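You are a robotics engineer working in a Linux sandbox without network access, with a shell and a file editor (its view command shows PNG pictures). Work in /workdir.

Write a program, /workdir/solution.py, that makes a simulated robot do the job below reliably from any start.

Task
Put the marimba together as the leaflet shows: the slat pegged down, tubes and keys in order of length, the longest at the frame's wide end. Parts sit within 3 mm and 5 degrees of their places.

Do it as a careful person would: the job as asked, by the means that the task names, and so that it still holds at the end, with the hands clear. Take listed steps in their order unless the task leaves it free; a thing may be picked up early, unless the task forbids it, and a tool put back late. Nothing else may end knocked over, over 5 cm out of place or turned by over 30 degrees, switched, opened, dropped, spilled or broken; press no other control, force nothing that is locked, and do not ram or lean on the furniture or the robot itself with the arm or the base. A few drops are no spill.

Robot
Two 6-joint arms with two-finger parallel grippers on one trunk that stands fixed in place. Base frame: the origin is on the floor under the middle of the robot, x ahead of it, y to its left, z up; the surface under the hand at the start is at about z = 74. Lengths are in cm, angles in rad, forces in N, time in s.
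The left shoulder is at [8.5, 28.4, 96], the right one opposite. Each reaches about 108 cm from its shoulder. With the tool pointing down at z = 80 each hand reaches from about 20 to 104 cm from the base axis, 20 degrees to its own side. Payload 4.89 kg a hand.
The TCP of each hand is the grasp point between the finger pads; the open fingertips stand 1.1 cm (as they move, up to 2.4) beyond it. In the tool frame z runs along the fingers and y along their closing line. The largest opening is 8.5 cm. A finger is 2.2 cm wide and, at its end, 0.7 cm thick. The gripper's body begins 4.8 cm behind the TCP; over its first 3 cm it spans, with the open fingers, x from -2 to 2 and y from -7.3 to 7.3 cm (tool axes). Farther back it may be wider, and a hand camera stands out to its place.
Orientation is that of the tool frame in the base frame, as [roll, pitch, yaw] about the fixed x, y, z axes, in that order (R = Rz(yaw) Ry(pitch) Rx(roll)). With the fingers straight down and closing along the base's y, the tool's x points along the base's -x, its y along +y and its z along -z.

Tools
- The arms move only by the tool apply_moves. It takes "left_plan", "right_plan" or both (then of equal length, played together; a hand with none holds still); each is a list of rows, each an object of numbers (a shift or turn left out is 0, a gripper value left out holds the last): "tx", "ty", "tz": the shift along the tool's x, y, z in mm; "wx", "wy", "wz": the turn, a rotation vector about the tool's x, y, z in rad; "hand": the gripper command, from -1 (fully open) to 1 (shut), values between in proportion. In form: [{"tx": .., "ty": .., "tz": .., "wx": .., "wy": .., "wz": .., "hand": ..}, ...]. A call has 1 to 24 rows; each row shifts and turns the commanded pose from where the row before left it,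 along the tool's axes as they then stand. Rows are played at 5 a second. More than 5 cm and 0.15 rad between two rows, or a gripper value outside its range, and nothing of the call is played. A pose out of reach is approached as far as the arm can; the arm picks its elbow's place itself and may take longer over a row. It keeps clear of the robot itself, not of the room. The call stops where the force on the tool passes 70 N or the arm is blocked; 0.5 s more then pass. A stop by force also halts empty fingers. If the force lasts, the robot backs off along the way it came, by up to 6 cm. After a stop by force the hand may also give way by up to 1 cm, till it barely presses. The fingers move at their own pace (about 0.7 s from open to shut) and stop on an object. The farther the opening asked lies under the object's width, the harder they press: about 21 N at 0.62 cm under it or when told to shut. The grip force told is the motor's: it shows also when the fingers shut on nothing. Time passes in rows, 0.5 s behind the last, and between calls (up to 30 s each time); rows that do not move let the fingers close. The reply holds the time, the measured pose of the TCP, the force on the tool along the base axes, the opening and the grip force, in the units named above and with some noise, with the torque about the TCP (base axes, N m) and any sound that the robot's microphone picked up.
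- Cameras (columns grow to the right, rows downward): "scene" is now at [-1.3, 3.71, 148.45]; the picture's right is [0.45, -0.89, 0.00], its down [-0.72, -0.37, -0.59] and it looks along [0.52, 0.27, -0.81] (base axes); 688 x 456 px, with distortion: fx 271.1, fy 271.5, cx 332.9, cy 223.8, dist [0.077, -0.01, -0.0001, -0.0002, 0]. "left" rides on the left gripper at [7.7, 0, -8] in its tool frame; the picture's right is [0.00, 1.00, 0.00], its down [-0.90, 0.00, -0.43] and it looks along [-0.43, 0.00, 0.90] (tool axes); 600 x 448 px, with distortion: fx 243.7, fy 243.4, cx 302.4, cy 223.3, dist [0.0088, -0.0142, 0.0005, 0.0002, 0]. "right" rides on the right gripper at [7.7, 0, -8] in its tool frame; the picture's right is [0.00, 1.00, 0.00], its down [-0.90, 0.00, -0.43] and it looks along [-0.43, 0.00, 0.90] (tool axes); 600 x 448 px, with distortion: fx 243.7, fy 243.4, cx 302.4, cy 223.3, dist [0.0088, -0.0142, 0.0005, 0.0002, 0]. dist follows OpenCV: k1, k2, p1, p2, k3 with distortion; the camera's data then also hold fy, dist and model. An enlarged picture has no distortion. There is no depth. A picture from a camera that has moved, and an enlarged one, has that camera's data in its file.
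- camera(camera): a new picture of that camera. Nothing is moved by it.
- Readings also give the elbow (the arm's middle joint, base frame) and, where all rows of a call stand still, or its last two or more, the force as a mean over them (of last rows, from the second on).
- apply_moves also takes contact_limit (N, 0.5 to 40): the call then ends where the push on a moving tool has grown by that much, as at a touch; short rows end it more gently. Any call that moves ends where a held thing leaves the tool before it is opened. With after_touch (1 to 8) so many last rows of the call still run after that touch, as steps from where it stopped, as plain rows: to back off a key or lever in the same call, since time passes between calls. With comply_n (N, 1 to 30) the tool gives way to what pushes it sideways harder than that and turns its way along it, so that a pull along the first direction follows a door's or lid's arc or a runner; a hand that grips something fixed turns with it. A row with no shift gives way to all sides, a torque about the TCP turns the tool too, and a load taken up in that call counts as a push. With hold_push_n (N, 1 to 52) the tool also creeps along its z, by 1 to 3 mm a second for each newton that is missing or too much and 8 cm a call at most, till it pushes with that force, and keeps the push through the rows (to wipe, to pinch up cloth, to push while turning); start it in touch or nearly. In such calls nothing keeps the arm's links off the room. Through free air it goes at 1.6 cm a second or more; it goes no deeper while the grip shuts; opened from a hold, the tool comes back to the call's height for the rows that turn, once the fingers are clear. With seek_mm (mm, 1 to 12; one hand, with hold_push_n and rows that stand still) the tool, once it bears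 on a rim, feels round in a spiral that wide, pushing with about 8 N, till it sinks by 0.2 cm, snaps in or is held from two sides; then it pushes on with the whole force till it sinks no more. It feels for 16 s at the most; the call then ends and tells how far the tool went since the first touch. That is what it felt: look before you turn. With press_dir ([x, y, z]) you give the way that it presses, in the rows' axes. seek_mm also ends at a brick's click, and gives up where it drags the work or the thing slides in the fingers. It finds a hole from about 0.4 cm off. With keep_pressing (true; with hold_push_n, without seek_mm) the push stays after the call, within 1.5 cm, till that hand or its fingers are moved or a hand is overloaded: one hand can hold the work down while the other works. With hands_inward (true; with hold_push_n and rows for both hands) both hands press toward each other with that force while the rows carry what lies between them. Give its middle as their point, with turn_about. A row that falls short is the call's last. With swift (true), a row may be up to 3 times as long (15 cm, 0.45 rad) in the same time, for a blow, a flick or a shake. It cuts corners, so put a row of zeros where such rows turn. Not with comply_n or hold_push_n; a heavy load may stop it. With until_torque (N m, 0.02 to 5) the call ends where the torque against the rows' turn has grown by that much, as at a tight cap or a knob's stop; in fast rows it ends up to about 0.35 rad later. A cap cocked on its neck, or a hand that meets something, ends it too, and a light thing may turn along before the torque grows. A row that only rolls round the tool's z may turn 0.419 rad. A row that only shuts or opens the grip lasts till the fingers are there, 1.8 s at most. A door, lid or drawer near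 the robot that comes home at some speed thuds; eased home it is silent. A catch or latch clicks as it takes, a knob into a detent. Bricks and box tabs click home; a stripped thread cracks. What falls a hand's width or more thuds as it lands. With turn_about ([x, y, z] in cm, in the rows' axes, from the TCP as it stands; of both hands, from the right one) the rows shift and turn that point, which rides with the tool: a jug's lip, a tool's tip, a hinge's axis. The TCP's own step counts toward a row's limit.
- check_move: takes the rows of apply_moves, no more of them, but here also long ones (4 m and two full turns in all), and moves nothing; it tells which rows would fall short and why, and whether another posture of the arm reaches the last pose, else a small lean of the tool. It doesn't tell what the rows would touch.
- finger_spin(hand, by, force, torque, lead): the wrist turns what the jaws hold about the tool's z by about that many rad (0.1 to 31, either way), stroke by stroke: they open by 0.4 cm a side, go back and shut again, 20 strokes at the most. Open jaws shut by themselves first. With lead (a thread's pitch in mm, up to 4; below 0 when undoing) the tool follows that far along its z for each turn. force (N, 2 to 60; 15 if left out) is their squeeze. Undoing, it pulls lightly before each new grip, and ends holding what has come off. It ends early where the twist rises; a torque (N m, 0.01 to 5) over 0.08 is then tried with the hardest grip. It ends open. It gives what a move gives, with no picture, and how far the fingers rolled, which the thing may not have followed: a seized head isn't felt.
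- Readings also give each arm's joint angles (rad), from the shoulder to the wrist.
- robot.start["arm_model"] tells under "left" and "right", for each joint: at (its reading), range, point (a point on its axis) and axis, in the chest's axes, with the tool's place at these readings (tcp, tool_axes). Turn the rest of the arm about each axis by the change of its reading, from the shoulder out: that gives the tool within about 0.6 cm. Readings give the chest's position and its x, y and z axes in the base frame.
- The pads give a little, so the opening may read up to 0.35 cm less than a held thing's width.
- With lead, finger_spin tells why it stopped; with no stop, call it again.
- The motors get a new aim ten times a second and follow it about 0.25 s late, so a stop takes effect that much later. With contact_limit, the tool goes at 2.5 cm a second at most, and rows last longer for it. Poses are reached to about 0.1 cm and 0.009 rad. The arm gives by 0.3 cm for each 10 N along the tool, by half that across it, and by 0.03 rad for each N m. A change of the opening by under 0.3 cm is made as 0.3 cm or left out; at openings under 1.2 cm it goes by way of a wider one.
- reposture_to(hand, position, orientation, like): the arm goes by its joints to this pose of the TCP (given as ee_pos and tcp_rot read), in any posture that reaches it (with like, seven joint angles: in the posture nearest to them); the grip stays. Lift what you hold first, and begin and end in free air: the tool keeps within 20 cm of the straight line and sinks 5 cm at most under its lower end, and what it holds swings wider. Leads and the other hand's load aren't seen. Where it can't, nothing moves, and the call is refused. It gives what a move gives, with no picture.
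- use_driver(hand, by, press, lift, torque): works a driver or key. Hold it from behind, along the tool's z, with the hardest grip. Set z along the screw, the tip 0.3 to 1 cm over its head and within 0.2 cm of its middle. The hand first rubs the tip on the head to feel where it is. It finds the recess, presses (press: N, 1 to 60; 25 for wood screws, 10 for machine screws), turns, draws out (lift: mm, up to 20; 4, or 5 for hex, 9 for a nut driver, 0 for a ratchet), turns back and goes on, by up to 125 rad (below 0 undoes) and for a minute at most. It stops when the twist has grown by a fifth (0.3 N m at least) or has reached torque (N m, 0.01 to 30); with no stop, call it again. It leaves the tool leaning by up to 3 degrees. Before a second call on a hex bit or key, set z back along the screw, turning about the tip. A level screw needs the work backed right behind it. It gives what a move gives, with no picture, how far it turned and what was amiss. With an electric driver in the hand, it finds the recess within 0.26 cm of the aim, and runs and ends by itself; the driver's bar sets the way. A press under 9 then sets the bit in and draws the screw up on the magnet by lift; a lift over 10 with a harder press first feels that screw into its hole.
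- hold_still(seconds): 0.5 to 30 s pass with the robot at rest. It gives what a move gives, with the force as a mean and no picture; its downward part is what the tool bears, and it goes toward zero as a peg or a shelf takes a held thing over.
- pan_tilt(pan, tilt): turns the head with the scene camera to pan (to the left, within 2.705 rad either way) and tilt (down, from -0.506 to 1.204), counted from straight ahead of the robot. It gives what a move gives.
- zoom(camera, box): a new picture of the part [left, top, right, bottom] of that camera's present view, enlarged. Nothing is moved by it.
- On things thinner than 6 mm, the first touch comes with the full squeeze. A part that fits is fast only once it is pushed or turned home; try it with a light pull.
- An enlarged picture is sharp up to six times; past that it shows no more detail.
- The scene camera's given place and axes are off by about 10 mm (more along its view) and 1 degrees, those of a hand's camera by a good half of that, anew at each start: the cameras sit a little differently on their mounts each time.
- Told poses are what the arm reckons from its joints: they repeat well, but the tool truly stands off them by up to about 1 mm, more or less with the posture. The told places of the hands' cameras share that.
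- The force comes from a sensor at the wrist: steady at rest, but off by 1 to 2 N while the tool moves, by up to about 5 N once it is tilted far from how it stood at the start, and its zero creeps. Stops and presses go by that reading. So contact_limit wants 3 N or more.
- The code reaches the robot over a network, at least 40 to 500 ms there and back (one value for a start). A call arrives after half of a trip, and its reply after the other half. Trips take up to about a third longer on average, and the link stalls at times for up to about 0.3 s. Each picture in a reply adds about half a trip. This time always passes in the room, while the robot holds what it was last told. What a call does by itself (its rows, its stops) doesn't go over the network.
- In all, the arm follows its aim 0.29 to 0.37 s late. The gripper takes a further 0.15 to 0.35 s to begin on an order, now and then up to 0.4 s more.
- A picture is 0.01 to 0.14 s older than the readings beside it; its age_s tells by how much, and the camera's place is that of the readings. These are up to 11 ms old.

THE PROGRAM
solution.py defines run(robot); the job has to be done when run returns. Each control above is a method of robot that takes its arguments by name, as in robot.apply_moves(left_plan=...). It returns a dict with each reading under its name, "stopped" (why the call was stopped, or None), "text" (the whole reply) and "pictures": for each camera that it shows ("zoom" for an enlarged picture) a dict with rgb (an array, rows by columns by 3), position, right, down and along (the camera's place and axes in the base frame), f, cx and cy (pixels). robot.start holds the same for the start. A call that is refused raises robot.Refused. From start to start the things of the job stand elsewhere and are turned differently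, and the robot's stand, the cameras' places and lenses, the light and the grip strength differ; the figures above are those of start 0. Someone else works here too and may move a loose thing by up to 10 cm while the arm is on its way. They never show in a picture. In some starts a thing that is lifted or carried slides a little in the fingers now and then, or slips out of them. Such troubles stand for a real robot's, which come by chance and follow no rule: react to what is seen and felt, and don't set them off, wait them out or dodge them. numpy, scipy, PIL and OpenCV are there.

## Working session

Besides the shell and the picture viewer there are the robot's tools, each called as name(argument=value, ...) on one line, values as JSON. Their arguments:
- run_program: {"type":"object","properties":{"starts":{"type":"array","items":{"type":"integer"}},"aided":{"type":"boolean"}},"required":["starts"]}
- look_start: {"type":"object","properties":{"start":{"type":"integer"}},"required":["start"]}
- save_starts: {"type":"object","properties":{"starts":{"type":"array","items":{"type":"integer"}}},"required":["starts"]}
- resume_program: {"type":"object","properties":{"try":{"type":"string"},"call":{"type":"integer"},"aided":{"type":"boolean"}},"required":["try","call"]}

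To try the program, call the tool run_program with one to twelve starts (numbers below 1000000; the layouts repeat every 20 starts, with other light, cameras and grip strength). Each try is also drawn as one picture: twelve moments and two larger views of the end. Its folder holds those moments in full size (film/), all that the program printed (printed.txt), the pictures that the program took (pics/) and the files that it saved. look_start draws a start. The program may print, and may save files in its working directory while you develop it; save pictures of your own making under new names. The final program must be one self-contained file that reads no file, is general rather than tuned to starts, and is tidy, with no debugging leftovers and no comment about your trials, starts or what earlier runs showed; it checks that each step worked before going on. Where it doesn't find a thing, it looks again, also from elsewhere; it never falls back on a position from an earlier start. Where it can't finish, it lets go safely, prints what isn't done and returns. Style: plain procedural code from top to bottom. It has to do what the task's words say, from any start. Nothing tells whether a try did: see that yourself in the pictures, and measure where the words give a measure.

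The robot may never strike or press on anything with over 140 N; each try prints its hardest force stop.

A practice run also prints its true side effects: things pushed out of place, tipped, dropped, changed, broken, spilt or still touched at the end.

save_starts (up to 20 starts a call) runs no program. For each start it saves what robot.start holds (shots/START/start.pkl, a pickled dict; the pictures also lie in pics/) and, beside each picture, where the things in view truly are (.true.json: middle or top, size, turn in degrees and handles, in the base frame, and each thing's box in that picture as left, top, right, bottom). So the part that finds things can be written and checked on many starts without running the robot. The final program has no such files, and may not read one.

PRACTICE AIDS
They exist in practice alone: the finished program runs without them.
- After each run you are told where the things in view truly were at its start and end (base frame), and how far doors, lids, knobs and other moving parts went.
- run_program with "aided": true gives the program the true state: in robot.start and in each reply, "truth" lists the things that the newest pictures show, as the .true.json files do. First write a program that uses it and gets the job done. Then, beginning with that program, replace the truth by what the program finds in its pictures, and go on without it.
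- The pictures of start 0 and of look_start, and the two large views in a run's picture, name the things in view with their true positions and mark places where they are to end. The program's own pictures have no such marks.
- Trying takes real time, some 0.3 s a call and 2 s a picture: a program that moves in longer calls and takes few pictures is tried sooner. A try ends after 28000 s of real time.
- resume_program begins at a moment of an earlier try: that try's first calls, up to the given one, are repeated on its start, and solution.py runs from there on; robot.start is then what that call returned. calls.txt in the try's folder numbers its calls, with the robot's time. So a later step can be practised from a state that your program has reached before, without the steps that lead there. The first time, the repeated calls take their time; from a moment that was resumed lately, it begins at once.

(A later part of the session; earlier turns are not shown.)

```bash
cd /workdir/dev; cat p1_model.py p2_vision.py | head -420
```

```text
"""Assemble the marimba in the leaflet's order: slat, pegs, tubes, keys.

Each thing is a dict with a kind, a rank (0 is the longest) and a 4 x 4 pose. Its shape is a list
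of prisms, from which come both the edges that are fitted to the hand cameras' pictures and the
points that the gripper has to stay clear of. Lengths are in cm, angles in rad.
"""
from functools import lru_cache

import cv2
import numpy as np
from scipy.ndimage import gaussian_filter1d
from scipy.spatial import ConvexHull, cKDTree
from scipy.spatial.transform import Rotation

HANDS = ("left", "right")
TABLE = 74.0
CAMERA_IN_TOOL = (7.69, 0.0, -7.96)

PITCH = 4.8
PEG_HOLE = 18.4
CROSSBAR_TOP = 10.5
FELT_TOP = 13.7
PIN_TOP = 15.4
SLAT_THICK = 0.9
KEY_THICK = 1.0
PEG_SHAFT = 2.6
PEG_LONG = 4.2
TUBE_NECK = 1.8
LEAFLET_WIDE = 42.0
LEAFLET_DEEP = 22.0
LEAFLET_HIGH = 31.0

COUNT = {"frame": 1, "slat": 1, "block": 1, "peg": 2, "tube": 7, "key": 7}
STUFF = {"frame": "frame", "slat": "beech", "block": "beech", "peg": "red", "tube": "bamboo",
         "key": "dark"}
BARS = ("slat", "key")
WIDTH = {"slat": 4.2, "key": 3.0, "tube": 3.0, "peg": 1.6}
AREA = ((5.0, 115.0), (-70.0, 110.0))

FLAT = np.array([1.0, 1.0, 0, 0, 0, 0.1])
LYING = np.array([1.0, 1.0, 0.05, 0.02, 0.02, 0.3])
LOOSE = np.array([1.0, 1.0, 0.7, 0.1, 0.1, 0.1])

state = {}


class Stuck(Exception):
    """The job cannot go on."""


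# ---------------------------------------------------------------- poses

def shift(x=0.0, y=0.0, z=0.0):
    pose = np.eye(4)
    pose[:3, 3] = x, y, z
    return pose


def turn(x=0.0, y=0.0, z=0.0):
    pose = np.eye(4)
    pose[:3, :3] = cv2.Rodrigues(np.array([x, y, z], float))[0]
    return pose


def inverse(pose):
    return np.linalg.inv(pose)


def carry(pose, points):
    return np.asarray(points, float) @ pose[:3, :3].T + pose[:3, 3]


def turn_of(pose):
    return Rotation.from_matrix(pose[:3, :3]).as_rotvec()


def heading(pose):
    return np.arctan2(-pose[0, 1], pose[1, 1])


def lean(pose):
    return np.arccos(np.clip(abs(pose[2, 2]), 0, 1))


def levelled(pose):
    return shift(*pose[:2, 3], TABLE) @ turn(z=heading(pose))


def wrap(angle):
    return (angle + np.pi) % (2 * np.pi) - np.pi


def unit(vectors):
    return vectors / np.maximum(np.linalg.norm(vectors, axis=-1, keepdims=True), 1e-9)


# ---------------------------------------------------------------- shapes

def key_length(rank):
    return 21.0 - 1.05 * rank


def tube_length(rank):
    return 11.6 - 0.9 * rank


def station(rank):
    """Place of a tube or key along the frame, whose x points to the narrow end."""
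    return PITCH * (rank - 3)


def rail_offset(x):
    return 5.7 - 0.0625 * x


def lying_pose(kind, rank):
    """How a peg or a tube rests on its side, its top toward x."""
    if kind == "peg":
        return shift(-2.8, 0, TABLE + 0.8) @ turn(y=np.pi / 2)
    return shift(-tube_length(rank) / 2, 0, TABLE + 1.48) @ turn(y=np.pi / 2 - 0.3 / (tube_length(rank) - TUBE_NECK))


def prism(stuff, x, y, half, low, high, angle=0.0, hole=False, rounded=False):
    """A box (two half sizes) or a cylinder (one radius) with its outline and outward normals."""
    if len(half) == 1:
        around = np.linspace(0, 2 * np.pi, 32 if half[0] > 0.35 else 12, endpoint=False)
        normal = np.c_[np.cos(around), np.sin(around), 0 * around]
        rim, share = half[0] * normal, np.full(len(around), 1.5 / len(around))
    else:
        rim, normal, share = [], [], []
        for axis in (0, 1):
            count = int(np.clip(half[1 - axis] * 4, 3, 50))
            for side in (-1, 1):
                for along in (np.arange(count) + 1) / (count + 1) * 2 - 1:
                    normal.append(side * np.eye(3)[axis])
                    rim.append(half[axis] * normal[-1] + along * half[1 - axis] * np.eye(3)[1 - axis])
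                    share.append(1 / count)
    return {"stuff": stuff, "pose": shift(x, y) @ turn(z=angle), "half": half, "low": low,
            "high": high, "hole": hole, "rounded": rounded, "rim": np.array(rim), "share": np.array(share),
            "normal": np.array(normal) * (-1 if hole else 1)}


@lru_cache(maxsize=None)
def shape(kind, rank):
    """The prisms of a thing; its origin is the middle of its underside."""
    if kind == "frame":
        parts = []
        for side in (-1, 1):
            y, angle = side * rail_offset(0), side * (rail_offset(1) - rail_offset(0))
            x = side * PEG_HOLE
            parts += [prism("wood", 0, y, (20, 0.44), 11.3, 13.44, angle),
                      prism("felt", 0, y, (17, 0.41), 13.44, FELT_TOP, angle),
                      prism("wood", x, 0, (1.1, rail_offset(x) - 0.7), 8.5, CROSSBAR_TOP),
                      prism("wood", x, 0, (0.42,), 8.5, CROSSBAR_TOP, hole=True),
                      prism("wood", x, 0, (0.94, rail_offset(x) + 2.45), 0, 1.05),
                      prism("wood", 0, y, (17.6, 0.37), 2.0, 3.2, angle)]
            parts += [prism("wood", x, way * rail_offset(x), (0.8, 0.67), 1.05, 11.3) for way in (-1, 1)]
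            parts += [prism("brass", station(i), side * rail_offset(station(i)), (0.19,), FELT_TOP,
                            PIN_TOP - 0.15) for i in range(7)]
        return parts
    if kind == "slat":
        return ([prism("beech", 0, 0, (19.48, 2.08), 0.04, SLAT_THICK - 0.04)]
                + [prism("beech", station(i), 0, (1.59,), 0, SLAT_THICK, hole=True) for i in range(7)]
                + [prism("beech", side * PEG_HOLE, 0, (0.42,), 0, SLAT_THICK, hole=True)
                   for side in (-1, 1)])
    if kind == "key":
        return ([prism("dark", 0, 0, (key_length(rank) / 2 - 0.02, 1.49), 0, KEY_THICK)]
                + [prism("dark", side * rail_offset(station(rank)), 0, (0.32,), 0, KEY_THICK, hole=True)
                   for side in (-1, 1)])
    if kind == "tube":
        top = tube_length(rank)
        return [prism("cane", 0, 0, (1.47,), 0, top),
                prism("cane", 0, 0, (1.79,), top - TUBE_NECK, top - 1.5),
                prism("cane", 0, 0, (1.15,), 0, top, hole=True)]
    if kind == "peg":
        return [prism("paint", 0, 0, (0.375,), 0.18, PEG_SHAFT + 0.05, rounded=True),
                prism("paint", 0, 0, (0.79,), PEG_SHAFT, PEG_LONG - 0.3, rounded=True),
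                prism("paint", 0, 0, (0.6,), PEG_LONG - 0.9, PEG_LONG)]
    return [prism("beech", 0, 0, (4.0, 1.8), 0, 2.75)]


@lru_cache(maxsize=None)
def skin(kind, rank):
    """Points on the outside of a thing, in its own axes."""
    if kind == "leaflet":
        across, up = (g.ravel() for g in np.meshgrid(np.linspace(-0.5, 0.5, 30), np.linspace(-1, 1, 61)))
        return np.c_[(up + 1) * LEAFLET_DEEP / 2, across * LEAFLET_WIDE, (1 - abs(up)) * LEAFLET_HIGH]
    points = []
    for part in shape(kind, rank):
        if not part["hole"]:
            for z in np.linspace(part["low"], part["high"], int(part["high"] - part["low"]) + 2):
                points.append(carry(part["pose"], part["rim"][::3 - len(part["half"])] + (0, 0, z)))
            if min(part["half"]) > 1:
                points.append(carry(part["pose"], part["rim"][::2] * (0.9, 0.2, 1) + (0, 0, part["high"])))
    return np.vstack(points)


def skin_of(thing):
    return carry(thing["pose"], skin(thing["kind"], thing["rank"]))


def middle_of(thing):
    points = skin(thing["kind"], thing["rank"])
    return carry(thing["pose"], (points.min(0) + points.max(0)) / 2)


def new_thing(kind, rank, pose):
    return {"kind": kind, "rank": rank, "pose": pose, "seat": None, "leeway": FLAT}


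def things_of(kind):
    return [thing for thing in state["things"] if thing["kind"] == kind]


def all_but(*left_out):
    return [thing for thing in state["things"] if all(thing is not other for other in left_out)]


def riders():
    """The things that have been put in their places on the frame."""
    return [thing for thing in state["things"] if thing["seat"] is not None]


def members(thing):
    """The thing, and for the frame also what rides on it."""
    if thing["kind"] != "frame":
        return [thing]
    return [thing] + [{**rider, "pose": thing["pose"] @ rider["seat"]} for rider in riders()]


def outline(thing, eye):
    """The thing's edges that face the eye: points, tangents, outward directions and wall heights."""
    rows, stuffs = [], []
    for part in shape(thing["kind"], thing["rank"]):
        pose = thing["pose"] @ part["pose"]
        local_eye, normal, up = carry(inverse(pose), eye), part["normal"], np.array([0, 0, 1.0])
        wall_seen = ((local_eye - part["rim"]) * normal).sum(1) > 0
        height = part["high"] - part["low"]
        pieces = []
        for z, way in ((part["high"], 1), (part["low"], -1)):
            face_seen = (local_eye[2] - z) * way > 0
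            keep = wall_seen ^ face_seen if part["rounded"] else wall_seen | face_seen
            pieces.append((part["rim"][keep] + z * up, np.cross(up, normal[keep]), normal[keep] + way * up,
                           (wall_seen & face_seen)[keep, None] * -way * height * up, part["share"][keep]))
        away = np.hypot(*local_eye[:2])
        if len(part["half"]) == 1 and not part["hole"] and height > 1 and away > 1.2 * part["half"][0]:
            count = int(max(5, height * 1.5))
            levels = np.linspace(part["low"], part["high"], count + 2)[1:-1, None]
            for side in (-1, 1):
                angle = np.arctan2(local_eye[1], local_eye[0]) + side * np.arccos(part["half"][0] / away)
                out = np.tile([np.cos(angle), np.sin(angle), 0], (count, 1))
                pieces.append((part["half"][0] * out + levels * up, 0 * out + up, out, 0 * out,
                               np.full(count, 0.6 / count)))
        axes = pose[:3, :3].T
        for points, tangent, out, wall, share in pieces:
            share = share * (0.1 if part["stuff"] == "brass" else 1)
            rows.append(np.c_[carry(pose, points), tangent @ axes, out @ axes, wall @ axes, share,
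                              np.full(len(points), part["hole"])])
            stuffs += [part["stuff"]] * len(points)
    rows = np.vstack(rows)
    return {"point": rows[:, :3], "tangent": rows[:, 3:6], "out": rows[:, 6:9], "wall": rows[:, 9:12],
            "share": rows[:, 12], "hole": rows[:, 13] > 0, "stuff": np.array(stuffs)}


def crossing(part, start, way):
    """Distances along rays, given in a prism's axes, at which they enter and leave it."""
    way = np.where(abs(way) < 1e-9, 1e-9, way)
    spans = [(np.array([[part["low"]], [part["high"]]]) - start[:, 2]) / way[:, 2]]
    if len(part["half"]) == 1:
        a, b = (way[:, :2] ** 2).sum(1), (way[:, :2] * start[:, :2]).sum(1)
        c = (start[:, :2] ** 2).sum(1) - (part["half"][0] - 0.01) ** 2
        root = np.sqrt(np.maximum(b * b - a * c, 0))
        spans.append(np.array([-b - root, -b + root]) / a)
    else:
        spans += [(np.array([[-half], [half]]) - start[:, i]) / way[:, i]
                  for i, half in enumerate(part["half"])]
    spans = np.array(spans)
    return np.maximum(spans.min(1).max(0), 0), spans.max(1).min(0)


def hidden(points, eye, things):
    """Which of the points one of the things hides from the eye."""
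    result = np.zeros(len(points), bool)
    way = unit(eye - points)
    for thing in things:
        if thing["kind"] == "leaflet":
            continue
        size = np.linalg.norm(np.ptp(skin(thing["kind"], thing["rank"]), axis=0)) / 2
        near = np.flatnonzero(np.linalg.norm(np.cross(middle_of(thing) - points, way), axis=1) < size + 0.1)
        parts = shape(thing["kind"], thing["rank"])
        back = inverse(thing["pose"])
        start, ray = carry(back, points[near]), way[near] @ thing["pose"][:3, :3]
        for part in parts if len(near) else ():
            if part["hole"]:
                continue
            axes = part["pose"][:3, :3]
            enter, leave = crossing(part, (start - part["pose"][:3, 3]) @ axes, ray @ axes)
            hit = np.flatnonzero(leave - enter > 0.05)
            for hole in parts:
                if hole["hole"] and len(hit):
                    ends = start[hit] + ray[hit] * np.array([enter[hit], leave[hit]])[..., None]
                    apart = np.linalg.norm(ends[..., :2] - hole["pose"][:2, 3], axis=2).max(0)
                    hit = hit[apart > hole["half"][0] + 0.01]
            result[near[hit]] = True
    return result


# ---------------------------------------------------------------- gripper

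def fingertip(opening):
    """How far the fingertips stand beyond the TCP."""
    return np.sqrt(5.75 ** 2 - (opening / 2 - 0.55) ** 2) - 3.32


@lru_cache(maxsize=None)
def gripper_corners(opening):
    """Corners of the gripper's convex pieces in the tool's axes: the fingers, then the palm."""
    y, tip = opening / 2, fingertip(opening)
    sections = [(1.1, [(y, tip), (y + 0.72, tip), (y + 0.72, tip - 3.8), (y, tip - 3.8)]),
                (1.35, [(y + 0.5, tip - 1.3), (y + 1.35, tip - 1.3), (y + 3.15, tip - 4.7),
                        (y + 3.15, tip - 5.6), (y + 0.5, tip - 5.0)]),
                (2.0, [(y + 0.2, tip - 4.1), (y + 1.4, tip - 4.1), (y + 3.15, tip - 5.0), (6.7, -6.3),
                       (6.7, -9.5), (0.7, -7.6)])]
    pieces = [np.array([(way * half, side * a, b) for way in (-1, 1) for a, b in section])
              for half, section in sections for side in (-1, 1)]
    palm = [(a * x, b * y, z) for x, y, z in ((2.0, 2.0, -4.9), (3.0, 2.5, -5.9), (3.8, 3.2, -7.5), (3.8, 4.2, -13))
            for a in (-1, 1) for b in (-1, 1)]
    return pieces + [np.array(palm)]


# ---------------------------------------------------------------- pictures

def ramp(values, zero, one):
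    return np.clip((values - zero) / (one - zero), 0, 1)


def colour_maps(rgb, hand):
    """How much each pixel looks like each material, with the table's colour as the white point."""
    logs = np.log(cv2.GaussianBlur(rgb.astype(np.float32), (0, 0), 0.7) + 6)
    light, red, yellow = logs[..., 1], logs[..., 0] - logs[..., 1], logs[..., 1] - logs[..., 2]
    bright = light > np.percentile(light, 50)
    steps = np.arange(-0.1, 0.4, 0.005)
    counts = np.histogram2d(red[bright], yellow[bright], [np.r_[steps, 0.4] - 0.0025] * 2)[0]
    (usual_red, usual_yellow), spread = state["white"].get(hand, ((0.06, 0.19), 0.06))
    counts = np.sqrt(cv2.GaussianBlur(counts, (0, 0), 2)) * np.exp(
        -((steps[:, None] - usual_red) ** 2 + (steps - usual_yellow) ** 2) / (2 * spread ** 2))
    white = steps[list(np.unravel_index(counts.argmax(), counts.shape))]
    state["white"].setdefault(hand, (white, 0.025))
    red, yellow = red - np.float32(white[0]), yellow - np.float32(white[1])
    tint = np.hypot(red, yellow)
    light = light - np.float32(np.percentile(light[tint <= max(0.03, tint.min())], 65))
    scarlet = ramp(red - yellow, 0.28, 0.42)
    felt = ramp(yellow - red, -0.02, 0.03) * ramp(yellow, 0.05, 0.11) * ramp(light, -1.0, -0.7)
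    wood = ramp(red - yellow, -0.02, 0.04) * ramp(red, 0.13, 0.2) * (1 - scarlet)
    bamboo = ramp(yellow - 1.6 * red, 0.02, 0.08) * ramp(yellow, 0.1, 0.22)
    return {"light": light, "red": scarlet, "felt": felt, "wood": wood, "bamboo": bamboo,
            "frame": np.minimum(felt + wood, 1), "cane": np.maximum(felt, bamboo),
            "table": ramp(tint, 0.085, 0.05) * ramp(light, -0.9, -0.65),
            "dark": ramp(red, 0.26, 0.19) * ramp(yellow, 0.17, 0.11)
            * ramp(-light - 3.5 * np.minimum(yellow, 0), 0.45, 0.75),
            "paint": np.maximum(scarlet, 0.6 * ramp(red - yellow, 0.1, 0.2)),
            "paper": ramp(yellow, -0.02, -0.07) * ramp(light, -0.7, -0.4),
            "brass": ramp(yellow - red, 0.2, 0.35),
            "beech": ramp(red, 0.04, 0.09) * ramp(yellow - red, -0.09, -0.04)
            * ramp(yellow - 1.7 * red, 0.06, 0.01) * ramp(red, 0.36, 0.29)}


def told_camera(picture):
    pose = shift(*picture["position"])
    axes = np.array([picture["right"], picture["down"], picture["along"]], float).T
    pose[:3, :3] = Rotation.from_matrix(axes).as_matrix()
    return pose


def make_view(hand, picture, opening):
    rgb = np.asarray(picture["rgb"], np.uint8)
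    told = told_camera(picture)
    return {"hand": hand, "told": told, "tool": told @ inverse(state["camera"][hand]),
            "opening": round(opening, 1), "maps": colour_maps(rgb, hand),
            "lab": cv2.cvtColor(rgb.astype(np.float32) / 255, cv2.COLOR_RGB2Lab),
            "focal": np.array([picture["f"], picture.get("fy", picture["f"])]),
            "centre": np.array([picture["cx"], picture["cy"]]),
            "dist": np.array(picture.get("dist", np.zeros(5)), float)}


def camera_of(view):
    return view["told"] @ state["mount"][view["hand"]]


def project(view, points):
    local = carry(inverse(camera_of(view)), points)
    depth = np.maximum(local[..., 2], 0.05)
    x, y = local[..., 0] / depth, local[..., 1] / depth
    k1, k2, p1, p2, k3 = view["dist"]
    square = x * x + y * y
    r = np.minimum(square, 2.8)
    gain, fade = 1 + r * (k1 + r * (k2 + r * k3)), r / np.maximum(square, 1e-9)
    bent = np.stack([x * gain + fade * (2 * p1 * x * y + p2 * (square + 2 * x * x)),
                     y * gain + fade * (2 * p2 * x * y + p1 * (square + 2 * y * y))], -1)
    return np.clip(bent * view["focal"] + view["centre"], -20000, 20000)


def sample(image, pixels):
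    pixels = pixels.astype(np.float32)
    return cv2.remap(image, pixels[..., 0], pixels[..., 1], cv2.INTER_LINEAR)


def free_pixels(view):
    """1 where the picture shows the room, 0 on the hand's own gripper and along the border."""
    known = view["hand"] in state["calibrated"]
    if view.get("free_for") != known:
        blocked = np.zeros(view["lab"].shape[:2], np.uint8)
        for corners in gripper_corners(view["opening"]):
            corners = np.c_[corners[:, :2], np.maximum(corners[:, 2], -7.6)]
            pixels = project(view, carry(view["tool"], corners)).astype(np.int32)
            cv2.fillConvexPoly(blocked, cv2.convexHull(pixels), 1)
        free = 1 - cv2.dilate(blocked, np.ones((3, 3), np.uint8), iterations=3 if known else 25)
        view["free"], view["free_for"] = np.pad(free[5:-5, 5:-5], 5).astype(np.float32), known
    return view["free"]
```

```bash
cd /workdir/dev; sed -n 90,445p p2_vision.py
```

```text
# ---------------------------------------------------------------- fitting shapes to edges

def match_edges(thing, view, others, width):
    """For the thing's edge points in view, the offset in pixels to the likeliest edge nearby."""
    eye = camera_of(view)[:3, 3]
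    edge = outline(thing, eye)
    edge["pixel"] = project(view, edge["point"])
    edge["crease"] = edge["wall"].any(1)
    edge["along"] = unit(project(view, edge["point"] + 0.02 * edge["tangent"]) - edge["pixel"])
    normal = edge["along"][:, ::-1] * (1, -1)
    outward = ((project(view, edge["point"] + 0.02 * edge["out"]) - edge["pixel"]) * normal).sum(1)
    edge["normal"] = normal * np.where(outward < 0, -1, 1)[:, None]
    wall = abs(((project(view, edge["point"] + edge["wall"]) - edge["pixel"]) * normal).sum(1))
    keep = sample(free_pixels(view), edge["pixel"][None])[0] > 0.99
    keep &= ~edge["crease"] | (wall > max(3, 1.5 * width))
    if keep.any():
        keep[keep] = ~hidden(edge["point"][keep], eye, [thing] + others)
    edge = {name: values[keep] for name, values in edge.items()}
    if not keep.any():
        return None

    steps = np.arange(-width - 3, width + 3.01, 0.5)
    line = edge["pixel"][:, None] + edge["normal"][:, None] * steps[:, None]
    profile = sum(sample(view["lab"], line + side * edge["along"][:, None]) for side in (-1, 0, 1)) / 3
    slope = 2 * np.linalg.norm(gaussian_filter1d(profile, 1.4, axis=1, order=1), axis=2)
    stuff = np.zeros(slope.shape)
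    for name in set(edge["stuff"]):
        stuff[edge["stuff"] == name] = sample(view["maps"][name], line[edge["stuff"] == name])
    inside, outside = np.roll(stuff, 3, axis=1), np.roll(stuff, -4, axis=1)
    plain = (edge["crease"] | edge["hole"])[:, None]
    fitting = np.where(plain, np.maximum(inside, outside) * (1 - 0.3 * outside), inside * (1 - 0.7 * outside))
    peak = (slope >= np.roll(slope, 1, 1)) & (slope >= np.roll(slope, -1, 1)) & (abs(steps) <= width)
    merit = peak * (slope > 1.0) * np.sqrt(slope) * (0.1 + fitting) * np.exp(-0.5 * (steps / width) ** 2)
    rows, best = np.arange(len(merit)), np.clip(merit.argmax(1), 1, len(steps) - 2)
    before, at, after = (slope[rows, best + i] for i in (-1, 0, 1))
    fraction = np.clip(0.5 * (before - after) / np.minimum(before - 2 * at + after, -1e-6), -0.5, 0.5)
    edge["offset"] = steps[best] + 0.5 * fraction
    edge["trust"] = ramp(merit[rows, best], 0.1, 0.7)
    return edge


def edges_seen(thing, view, width):
    group = members(thing)
    rest = all_but(thing, *(riders() if thing["kind"] == "frame" else ()))
    return [edge for member in group
            if (edge := match_edges(member, view, rest + [other for other in group if other is not member], width))]


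def support(thing, views):
    """The share of the thing's visible edges that the pictures confirm, and how many points that is."""
    edges = [edge for view in views for edge in edges_seen(thing, view, 2.0)]
    if not edges:
        return 0.0, 0
    share, trust, offset = (np.concatenate([edge[name] for edge in edges])
                            for name in ("share", "trust", "offset"))
    return float(share @ (trust * ramp(abs(offset), 1.8, 0.8)) / share.sum()), len(share)


def colour_share(thing, views, name):
    """How much of what the pictures show just inside the thing's outline looks like the named material."""
    inside = [sample(view["maps"][name], (edge["pixel"] - 2 * edge["normal"])[None])[0][~edge["hole"]]
              for view in views for edge in edges_seen(thing, view, 2.0)[:1]]
    return float(np.concatenate(inside + [[0]]).mean())


def fit(things, views, leeways, widths=(5, 3, 2, 1.5), pivots=None, hands=()):
    """Move the things, and the camera mounts of the named hands, onto the edges seen.

    A leeway gives the expected size of the three shifts and three turns about the thing's pivot.
    """
    pivots = pivots or [shift(*middle_of(thing)) for thing in things]
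    scale = np.concatenate(list(leeways) + [(0.5, 0.5, 0.5, 0.02, 0.02, 0.02)] * len(hands))
    total = np.zeros(len(scale))
    for width in widths:
        blocks, offsets, trusts = [], [], []
        for index, thing in enumerate(things):
            for view, edge in ((view, edge) for view in views for edge in edges_seen(thing, view, width)):
                moved = project(view, edge["point"][:, None] + 0.01 * np.eye(3)) - edge["pixel"][:, None]
                pull = 100 * (moved * edge["normal"][:, None]).sum(2)
                movers = [(index, pivots[index], 1)]
                if view["hand"] in hands:
                    movers.append((len(things) + hands.index(view["hand"]), camera_of(view), -1))
                block = np.zeros((len(pull), len(scale)))
                for slot, pivot, sign in movers:
                    moment = np.cross(edge["point"] - pivot[:3, 3], pull)
                    block[:, 6 * slot:6 * slot + 6] = sign * np.c_[pull @ pivot[:3, :3], moment @ pivot[:3, :3]]
                blocks.append(block * scale)
                offsets.append(edge["offset"])
                trusts.append(edge["trust"])
        if not blocks:
            return
        matrix, offset, trust = np.vstack(blocks), np.concatenate(offsets), np.concatenate(trusts)
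        step = np.zeros(len(scale))
        for tolerance in np.linspace(width, 0.3 * width, 6):
            weight = trust / (1 + ((offset - matrix @ step) / tolerance) ** 2)
            step = np.linalg.solve((matrix.T * weight) @ matrix + np.eye(len(scale)),
                                   matrix.T @ (weight * offset) - total)
        total += step
        changes = [shift(*row[:3]) @ turn(*row[3:]) for row in (step * scale).reshape(-1, 6)]
        for thing, pivot, change in zip(things, pivots, changes):
            thing["pose"] = pivot @ change @ inverse(pivot) @ thing["pose"]
        for hand, change in zip(hands, changes[len(things):]):
            state["mount"][hand] = state["mount"][hand] @ change


# ---------------------------------------------------------------- finding things

CELL = 0.3


def ground_grid(z):
    x, y = np.meshgrid(np.arange(*AREA[0], CELL), np.arange(*AREA[1], CELL), indexing="ij")
    return np.stack([x, y, np.full(x.shape, z)], -1)


def top_view(views, names, z):
    """The named maps as seen from above on the level z, averaged over the views."""
    grid = ground_grid(z)
    sums, weights = 0, 1e-6
    for view in views:
        pixels = project(view, grid)
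        distance = np.linalg.norm(grid - camera_of(view)[:3, 3], axis=2)
        weight = sample(free_pixels(view), pixels) * (30 / np.maximum(distance, 25)) ** 3
        sums = sums + weight * np.array([sample(view["maps"][name], pixels) for name in names])
        weights = weights + weight
    return (sums / weights).astype(np.float32)


def stencils(thing, levels):
    """For each level a filter that answers to the thing's plan: plus inside its edges, minus outside."""
    edge = outline(thing, np.array([0, 0, 1e5]))
    out = unit(edge["out"][:, :2])
    share = edge["share"] * np.where(edge["hole"], 0.1, 1)
    if thing["kind"] == "frame":
        share = 1.0 * (edge["stuff"] == "wood") * ~edge["hole"]
    nearest = abs(edge["point"][:, 2:] - levels).argmin(1)
    half = np.ceil(abs(edge["point"][:, :2]).max(0) / CELL).astype(int) + 5
    filters = np.zeros((len(levels), *(2 * half + 1)), np.float32)
    for step in (-0.4, -0.3, 0.8, 1.1) if thing["kind"] == "frame" else (-0.45, -0.25, 0.35, 0.6):
        row, column = np.round((edge["point"][:, :2] + step * out) / CELL + half).astype(int).T
        np.add.at(filters, (nearest, row, column), -np.sign(step) * share / share.sum() / 4)
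    return filters


def peaks(scores, least, slack):
    """(score, layer, row, column) of the local bests of each layer that are near the best of all layers."""
    window = np.ones((9, 9), np.uint8)
    overall = cv2.dilate(scores.max(0), window)
    found = []
    for layer, score in enumerate(scores):
        good = (score >= cv2.dilate(score, window)) & (score > least) & (score > overall - slack)
        found += [(score[row, column], layer, row, column) for row, column in np.argwhere(good)]
    return sorted(found, reverse=True)


def cell_shift(row, column):
    return shift(AREA[0][0] + row * CELL, AREA[1][0] + column * CELL)


def cells_of(points):
    return tuple(np.clip(np.round((points[..., i] - low) / CELL), 0, (high - low) / CELL - 1).astype(int)
                 for i, (low, high) in enumerate(AREA))


def plan_guesses(kind, ranks, views, rest, angles):
    """Likely places of things that lie in the pose `rest`, turned by one of the angles."""
    if kind == "frame":
        levels = TABLE + np.array([0.5, 2.6, CROSSBAR_TOP - 0.9, FELT_TOP - 1.1])
    else:
        levels = skin_of(new_thing(kind, ranks[0], rest))[:, 2:].max(0) - (1.8 if kind == "tube" else 0.5)
    pictures = [np.subtract(*top_view(views, [STUFF[kind], "table"], level)) for level in levels]
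    scores = np.zeros((len(ranks),) + pictures[0].shape, np.float32)
    turned = np.zeros(scores.shape)
    for layer, rank in enumerate(ranks):
        for angle in angles:
            filters = stencils(new_thing(kind, rank, turn(z=angle) @ rest), levels)
            score = sum(cv2.filter2D(picture, -1, stencil, borderType=cv2.BORDER_CONSTANT)
                        for picture, stencil in zip(pictures, filters))
            turned[layer][score > scores[layer]] = angle
            np.maximum(scores[layer], score, out=scores[layer])
    return [new_thing(kind, ranks[layer], cell_shift(row, column) @ turn(z=turned[layer, row, column]) @ rest)
            for _, layer, row, column in peaks(scores, 0.15, 0.05)]


def mouth_guesses(ranks, views):
    """Likely places of upright tubes: a bright bamboo ring round a dark mouth."""
    radius = CELL * np.hypot(*np.mgrid[-6:7, -6:7])
    ring, mouth = ramp(abs(radius - 1.33), 0.25, 0.08), ramp(abs(radius - 0.8), 0.35, 0.2)
    ring, mouth = ring / ring.sum(), mouth / mouth.sum()
    scores = []
    for rank in ranks:
        light, bamboo = top_view(views, ["light", "bamboo"], TABLE + tube_length(rank))
        scores.append(cv2.filter2D(light, -1, ring - mouth) * ramp(cv2.filter2D(bamboo, -1, ring), 0.3, 0.7))
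    return [new_thing("tube", ranks[layer], cell_shift(row, column) @ shift(z=TABLE))
            for _, layer, row, column in peaks(np.array(scores), 0.25, 0.25)]


def both_ways(batch):
    """Each guess as it is and turned end for end."""
    return [{**guess, "pose": shift(*middle_of(guess)) @ turn(z=angle) @ shift(*-middle_of(guess)) @ guess["pose"]}
            for guess in batch for angle in (0, np.pi)]


def guesses(kind, views):
    """Batches of likely poses, each with its leeway: the usual way to rest first, then the rarer ones."""
    half_turn, full_turn = np.radians(np.arange(0, 180, 3)), np.radians(np.arange(0, 360, 3))
    upright = shift(z=TABLE)
    if kind == "frame":
        yield both_ways(plan_guesses(kind, [0], views, upright, full_turn)), FLAT
    elif kind == "block":
        yield plan_guesses(kind, [0], views, upright, half_turn), FLAT
    elif kind == "peg":
        yield plan_guesses(kind, [0], views, upright, [0]), np.array([1, 1, 0.15, 0.03, 0.03, 0])
        yield both_ways(plan_guesses(kind, [0], views, lying_pose(kind, 0), full_turn[::3])), LYING
        for rest, angles in ((shift(z=TABLE - 1), [0]), (lying_pose(kind, 0), full_turn[::3])):
            yield both_ways(plan_guesses(kind, [0], views, raised(rest, CROSSBAR_TOP + 0.4), angles)), LOOSE
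    elif kind == "tube":
        yield mouth_guesses(missing_ranks(kind), views), FLAT * (1, 1, 0, 0, 0, 0)
        for height, leeway in ((0, LYING), (1, LOOSE), (FELT_TOP - 1, LOOSE)):
            yield both_ways([guess for rank in missing_ranks(kind) for guess in plan_guesses(
                kind, [rank], views, raised(lying_pose(kind, rank), height), full_turn[::2])[:4]]), leeway
    else:
        yield plan_guesses(kind, missing_ranks(kind), views, upright, half_turn), FLAT
        for height in (0.6, FELT_TOP + 1.2, CROSSBAR_TOP):
            yield plan_guesses(kind, missing_ranks(kind), views, shift(z=TABLE + height), half_turn), LOOSE


def overlap(one, other):
    """Whether two things of a kind claim the same spot."""
    if one["kind"] == "peg":
        return np.linalg.norm(middle_of(one) - middle_of(other)) < 2.4
    apart = cKDTree(skin_of(other)).query(skin_of(one))[0]
    return np.linalg.norm(middle_of(one)[:2] - middle_of(other)[:2]) < 2.4 or np.mean(apart < 0.5) > 0.55


def missing_ranks(kind):
    if COUNT[kind] == 7:
        return [rank for rank in range(7) if all(thing["rank"] != rank for thing in things_of(kind))]
    return [0] if len(things_of(kind)) < COUNT[kind] else []


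def is_new(guess):
    kind = guess["kind"]
    return guess["rank"] in missing_ranks(kind) and not any(overlap(guess, thing) for thing in things_of(kind))


def evidence(guess, views):
    """The support of a guess, if it has the right colour and two calibrated views agree on it."""
    agreeing = [view for view in views for share, count in [support(guess, [view])] if share > 0.5 and count >= 20]
    needed = 2 if views[0]["hand"] in state["calibrated"] else 1
    if len(agreeing) < needed or colour_share(guess, agreeing, STUFF[guess["kind"]]) < 0.3:
        return 0
    return support(guess, views)[0]


def find(kind, views):
    """Add to the known things those of a kind that are missing and that the views show."""
    def accept(least):
        for share, guess in sorted(rated, key=lambda pair: -pair[0]):
            if share > least and is_new(guess):
                state["things"].append(guess)
                log("  found", kind, guess["rank"], share, middle_of(guess), lean(guess["pose"]), dev_error(guess))  #D

    rated = []
    for batch, leeway in guesses(kind, views) if missing_ranks(kind) else ():
        if any(view["hand"] not in state["calibrated"] for view in views):
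            leeway = np.maximum(leeway, (1, 1, 0.7, 0.01, 0.01, 0))
        for _, guess in zip(range(5 + 5 * len(missing_ranks(kind))), filter(is_new, batch)):
            close, guess["leeway"] = best_views(guess, views), leeway
            fit([guess], close, [leeway], (8, 6, 4, 2.5, 1.5))
            rated.append((evidence(guess, close), guess))
            accept(0.88)
        accept(0.78)
        if not missing_ranks(kind):
            break
    accept(0.6)


def best_views(thing, views):
    """The four views that show the thing largest."""
    points = skin_of(thing)[::5]

    def size(view):
        seen = sample(free_pixels(view), project(view, points)[None]).mean()
        return seen / np.linalg.norm(middle_of(thing) - camera_of(view)[:3, 3])

    return sorted(views, key=size)[-4:]


def note_bare_table(view):
    pixels = project(view, ground_grid(TABLE))
    state["bare"] |= sample(cv2.erode(view["maps"]["table"] * free_pixels(view), None), pixels) > 0.7


def find_leaflet(views):
    """The leaflet's foot is a wide strip of paper with bare table before it and at both its ends."""
    bare = cv2.morphologyEx(state["bare"].astype(np.float32), cv2.MORPH_CLOSE, np.ones((5, 5)))
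    paper = top_view(views, ["paper"], TABLE + 0.5)[0] - bare
    x, y = CELL * np.mgrid[-85:86, -85:86]
    best = (0.7, None)
    for angle in np.radians(np.arange(-45, 46, 1.5)):
        back, across = x * np.cos(angle) + y * np.sin(angle), abs(y * np.cos(angle) - x * np.sin(angle))
        foot, beyond = abs(back - 1) < 1, across - LEAFLET_WIDE / 2
        zones = ((paper, foot & (beyond < 0)), (bare, (abs(back + 1) < 1) & (beyond < 0)),
                 (bare, foot & (abs(beyond - 1) < 1)))
        score = sum(cv2.filter2D(picture, -1, zone / zone.sum()) for picture, zone in zones) / 3
        if score.max() > best[0]:
            best = score.max(), cell_shift(*np.unravel_index(score.argmax(), score.shape)) @ turn(z=angle)
    if best[1] is not None:
        state["things"] = all_but(*things_of("leaflet")) + [new_thing("leaflet", 0, shift(z=TABLE) @ best[1])]


def fit_mount(hand, views):
    """Find how the camera truly sits on the hand from views of the frame and the slat."""
    marks = things_of("frame") + things_of("slat")
    for mark in marks:
        mark["pose"], mark["leeway"] = levelled(mark["pose"]), FLAT
    for _ in range(2):
        rows, offsets = [], []
        for index, mark in enumerate(marks):
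            for view in views:
                angles = heading(mark["pose"]) + np.radians(np.arange(-4, 4.1, 1))
                seen = [guess for guess in plan_guesses(mark["kind"], [0], [view], shift(z=TABLE), angles)
                        if np.linalg.norm(guess["pose"][:2, 3] - mark["pose"][:2, 3]) < 5]
                for x in (-12, 12) if seen else ():
                    spot = (x, 0, FELT_TOP - 1 if mark["kind"] == "frame" else SLAT_THICK / 2)
                    point, camera = carry(mark["pose"], spot), camera_of(view)
                    pull = 100 * (project(view, point + 0.01 * np.eye(3)) - project(view, point)).T
                    row = np.zeros((2, 12))
                    row[:, :3] = -0.6 * pull @ camera[:3, :3]
                    row[:, 3:6] = -0.01 * np.cross(point - camera[:3, 3], pull) @ camera[:3, :3]
                    row[:, 6 + 3 * index:8 + 3 * index] = 3 * pull[:, :2]
                    row[:, 8 + 3 * index] = 0.1 * np.cross(point - mark["pose"][:3, 3], pull)[:, 2]
                    rows.append(row)
                    offsets.append(project(view, carry(seen[0]["pose"], spot)) - project(view, point))
        if not rows:
            return False
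        matrix, offset, step = np.vstack(rows), np.concatenate(offsets), np.zeros(12)
        for tolerance in (30, 10, 5, 3, 2, 2):
            weight = 0.5 / (1 + ((offset - matrix @ step) / tolerance) ** 2)
            step = np.linalg.solve((matrix.T * weight) @ matrix + np.eye(12), matrix.T @ (weight * offset))
        state["mount"][hand] = state["mount"][hand] @ shift(*0.6 * step[:3]) @ turn(*0.01 * step[3:6])
        for mark, (x, y, angle) in zip(marks, step[6:].reshape(2, 3)):
            mark["pose"] = shift(3 * x, 3 * y) @ mark["pose"] @ turn(z=0.1 * angle)
    fit(marks, views, [FLAT] * len(marks), (6, 4, 3), hands=[hand])
    state["calibrated"].add(hand)
    fit(marks, views, [FLAT] * len(marks), (3, 2, 1.5, 1.5), hands=[hand])
    shares = [share for mark in marks for view in views
              for share, count in [support(mark, [view])] if count > 60]
    if len(shares) < len(views) or min(shares) < 0.45:
        state["calibrated"].discard(hand)
    return hand in state["calibrated"]
```

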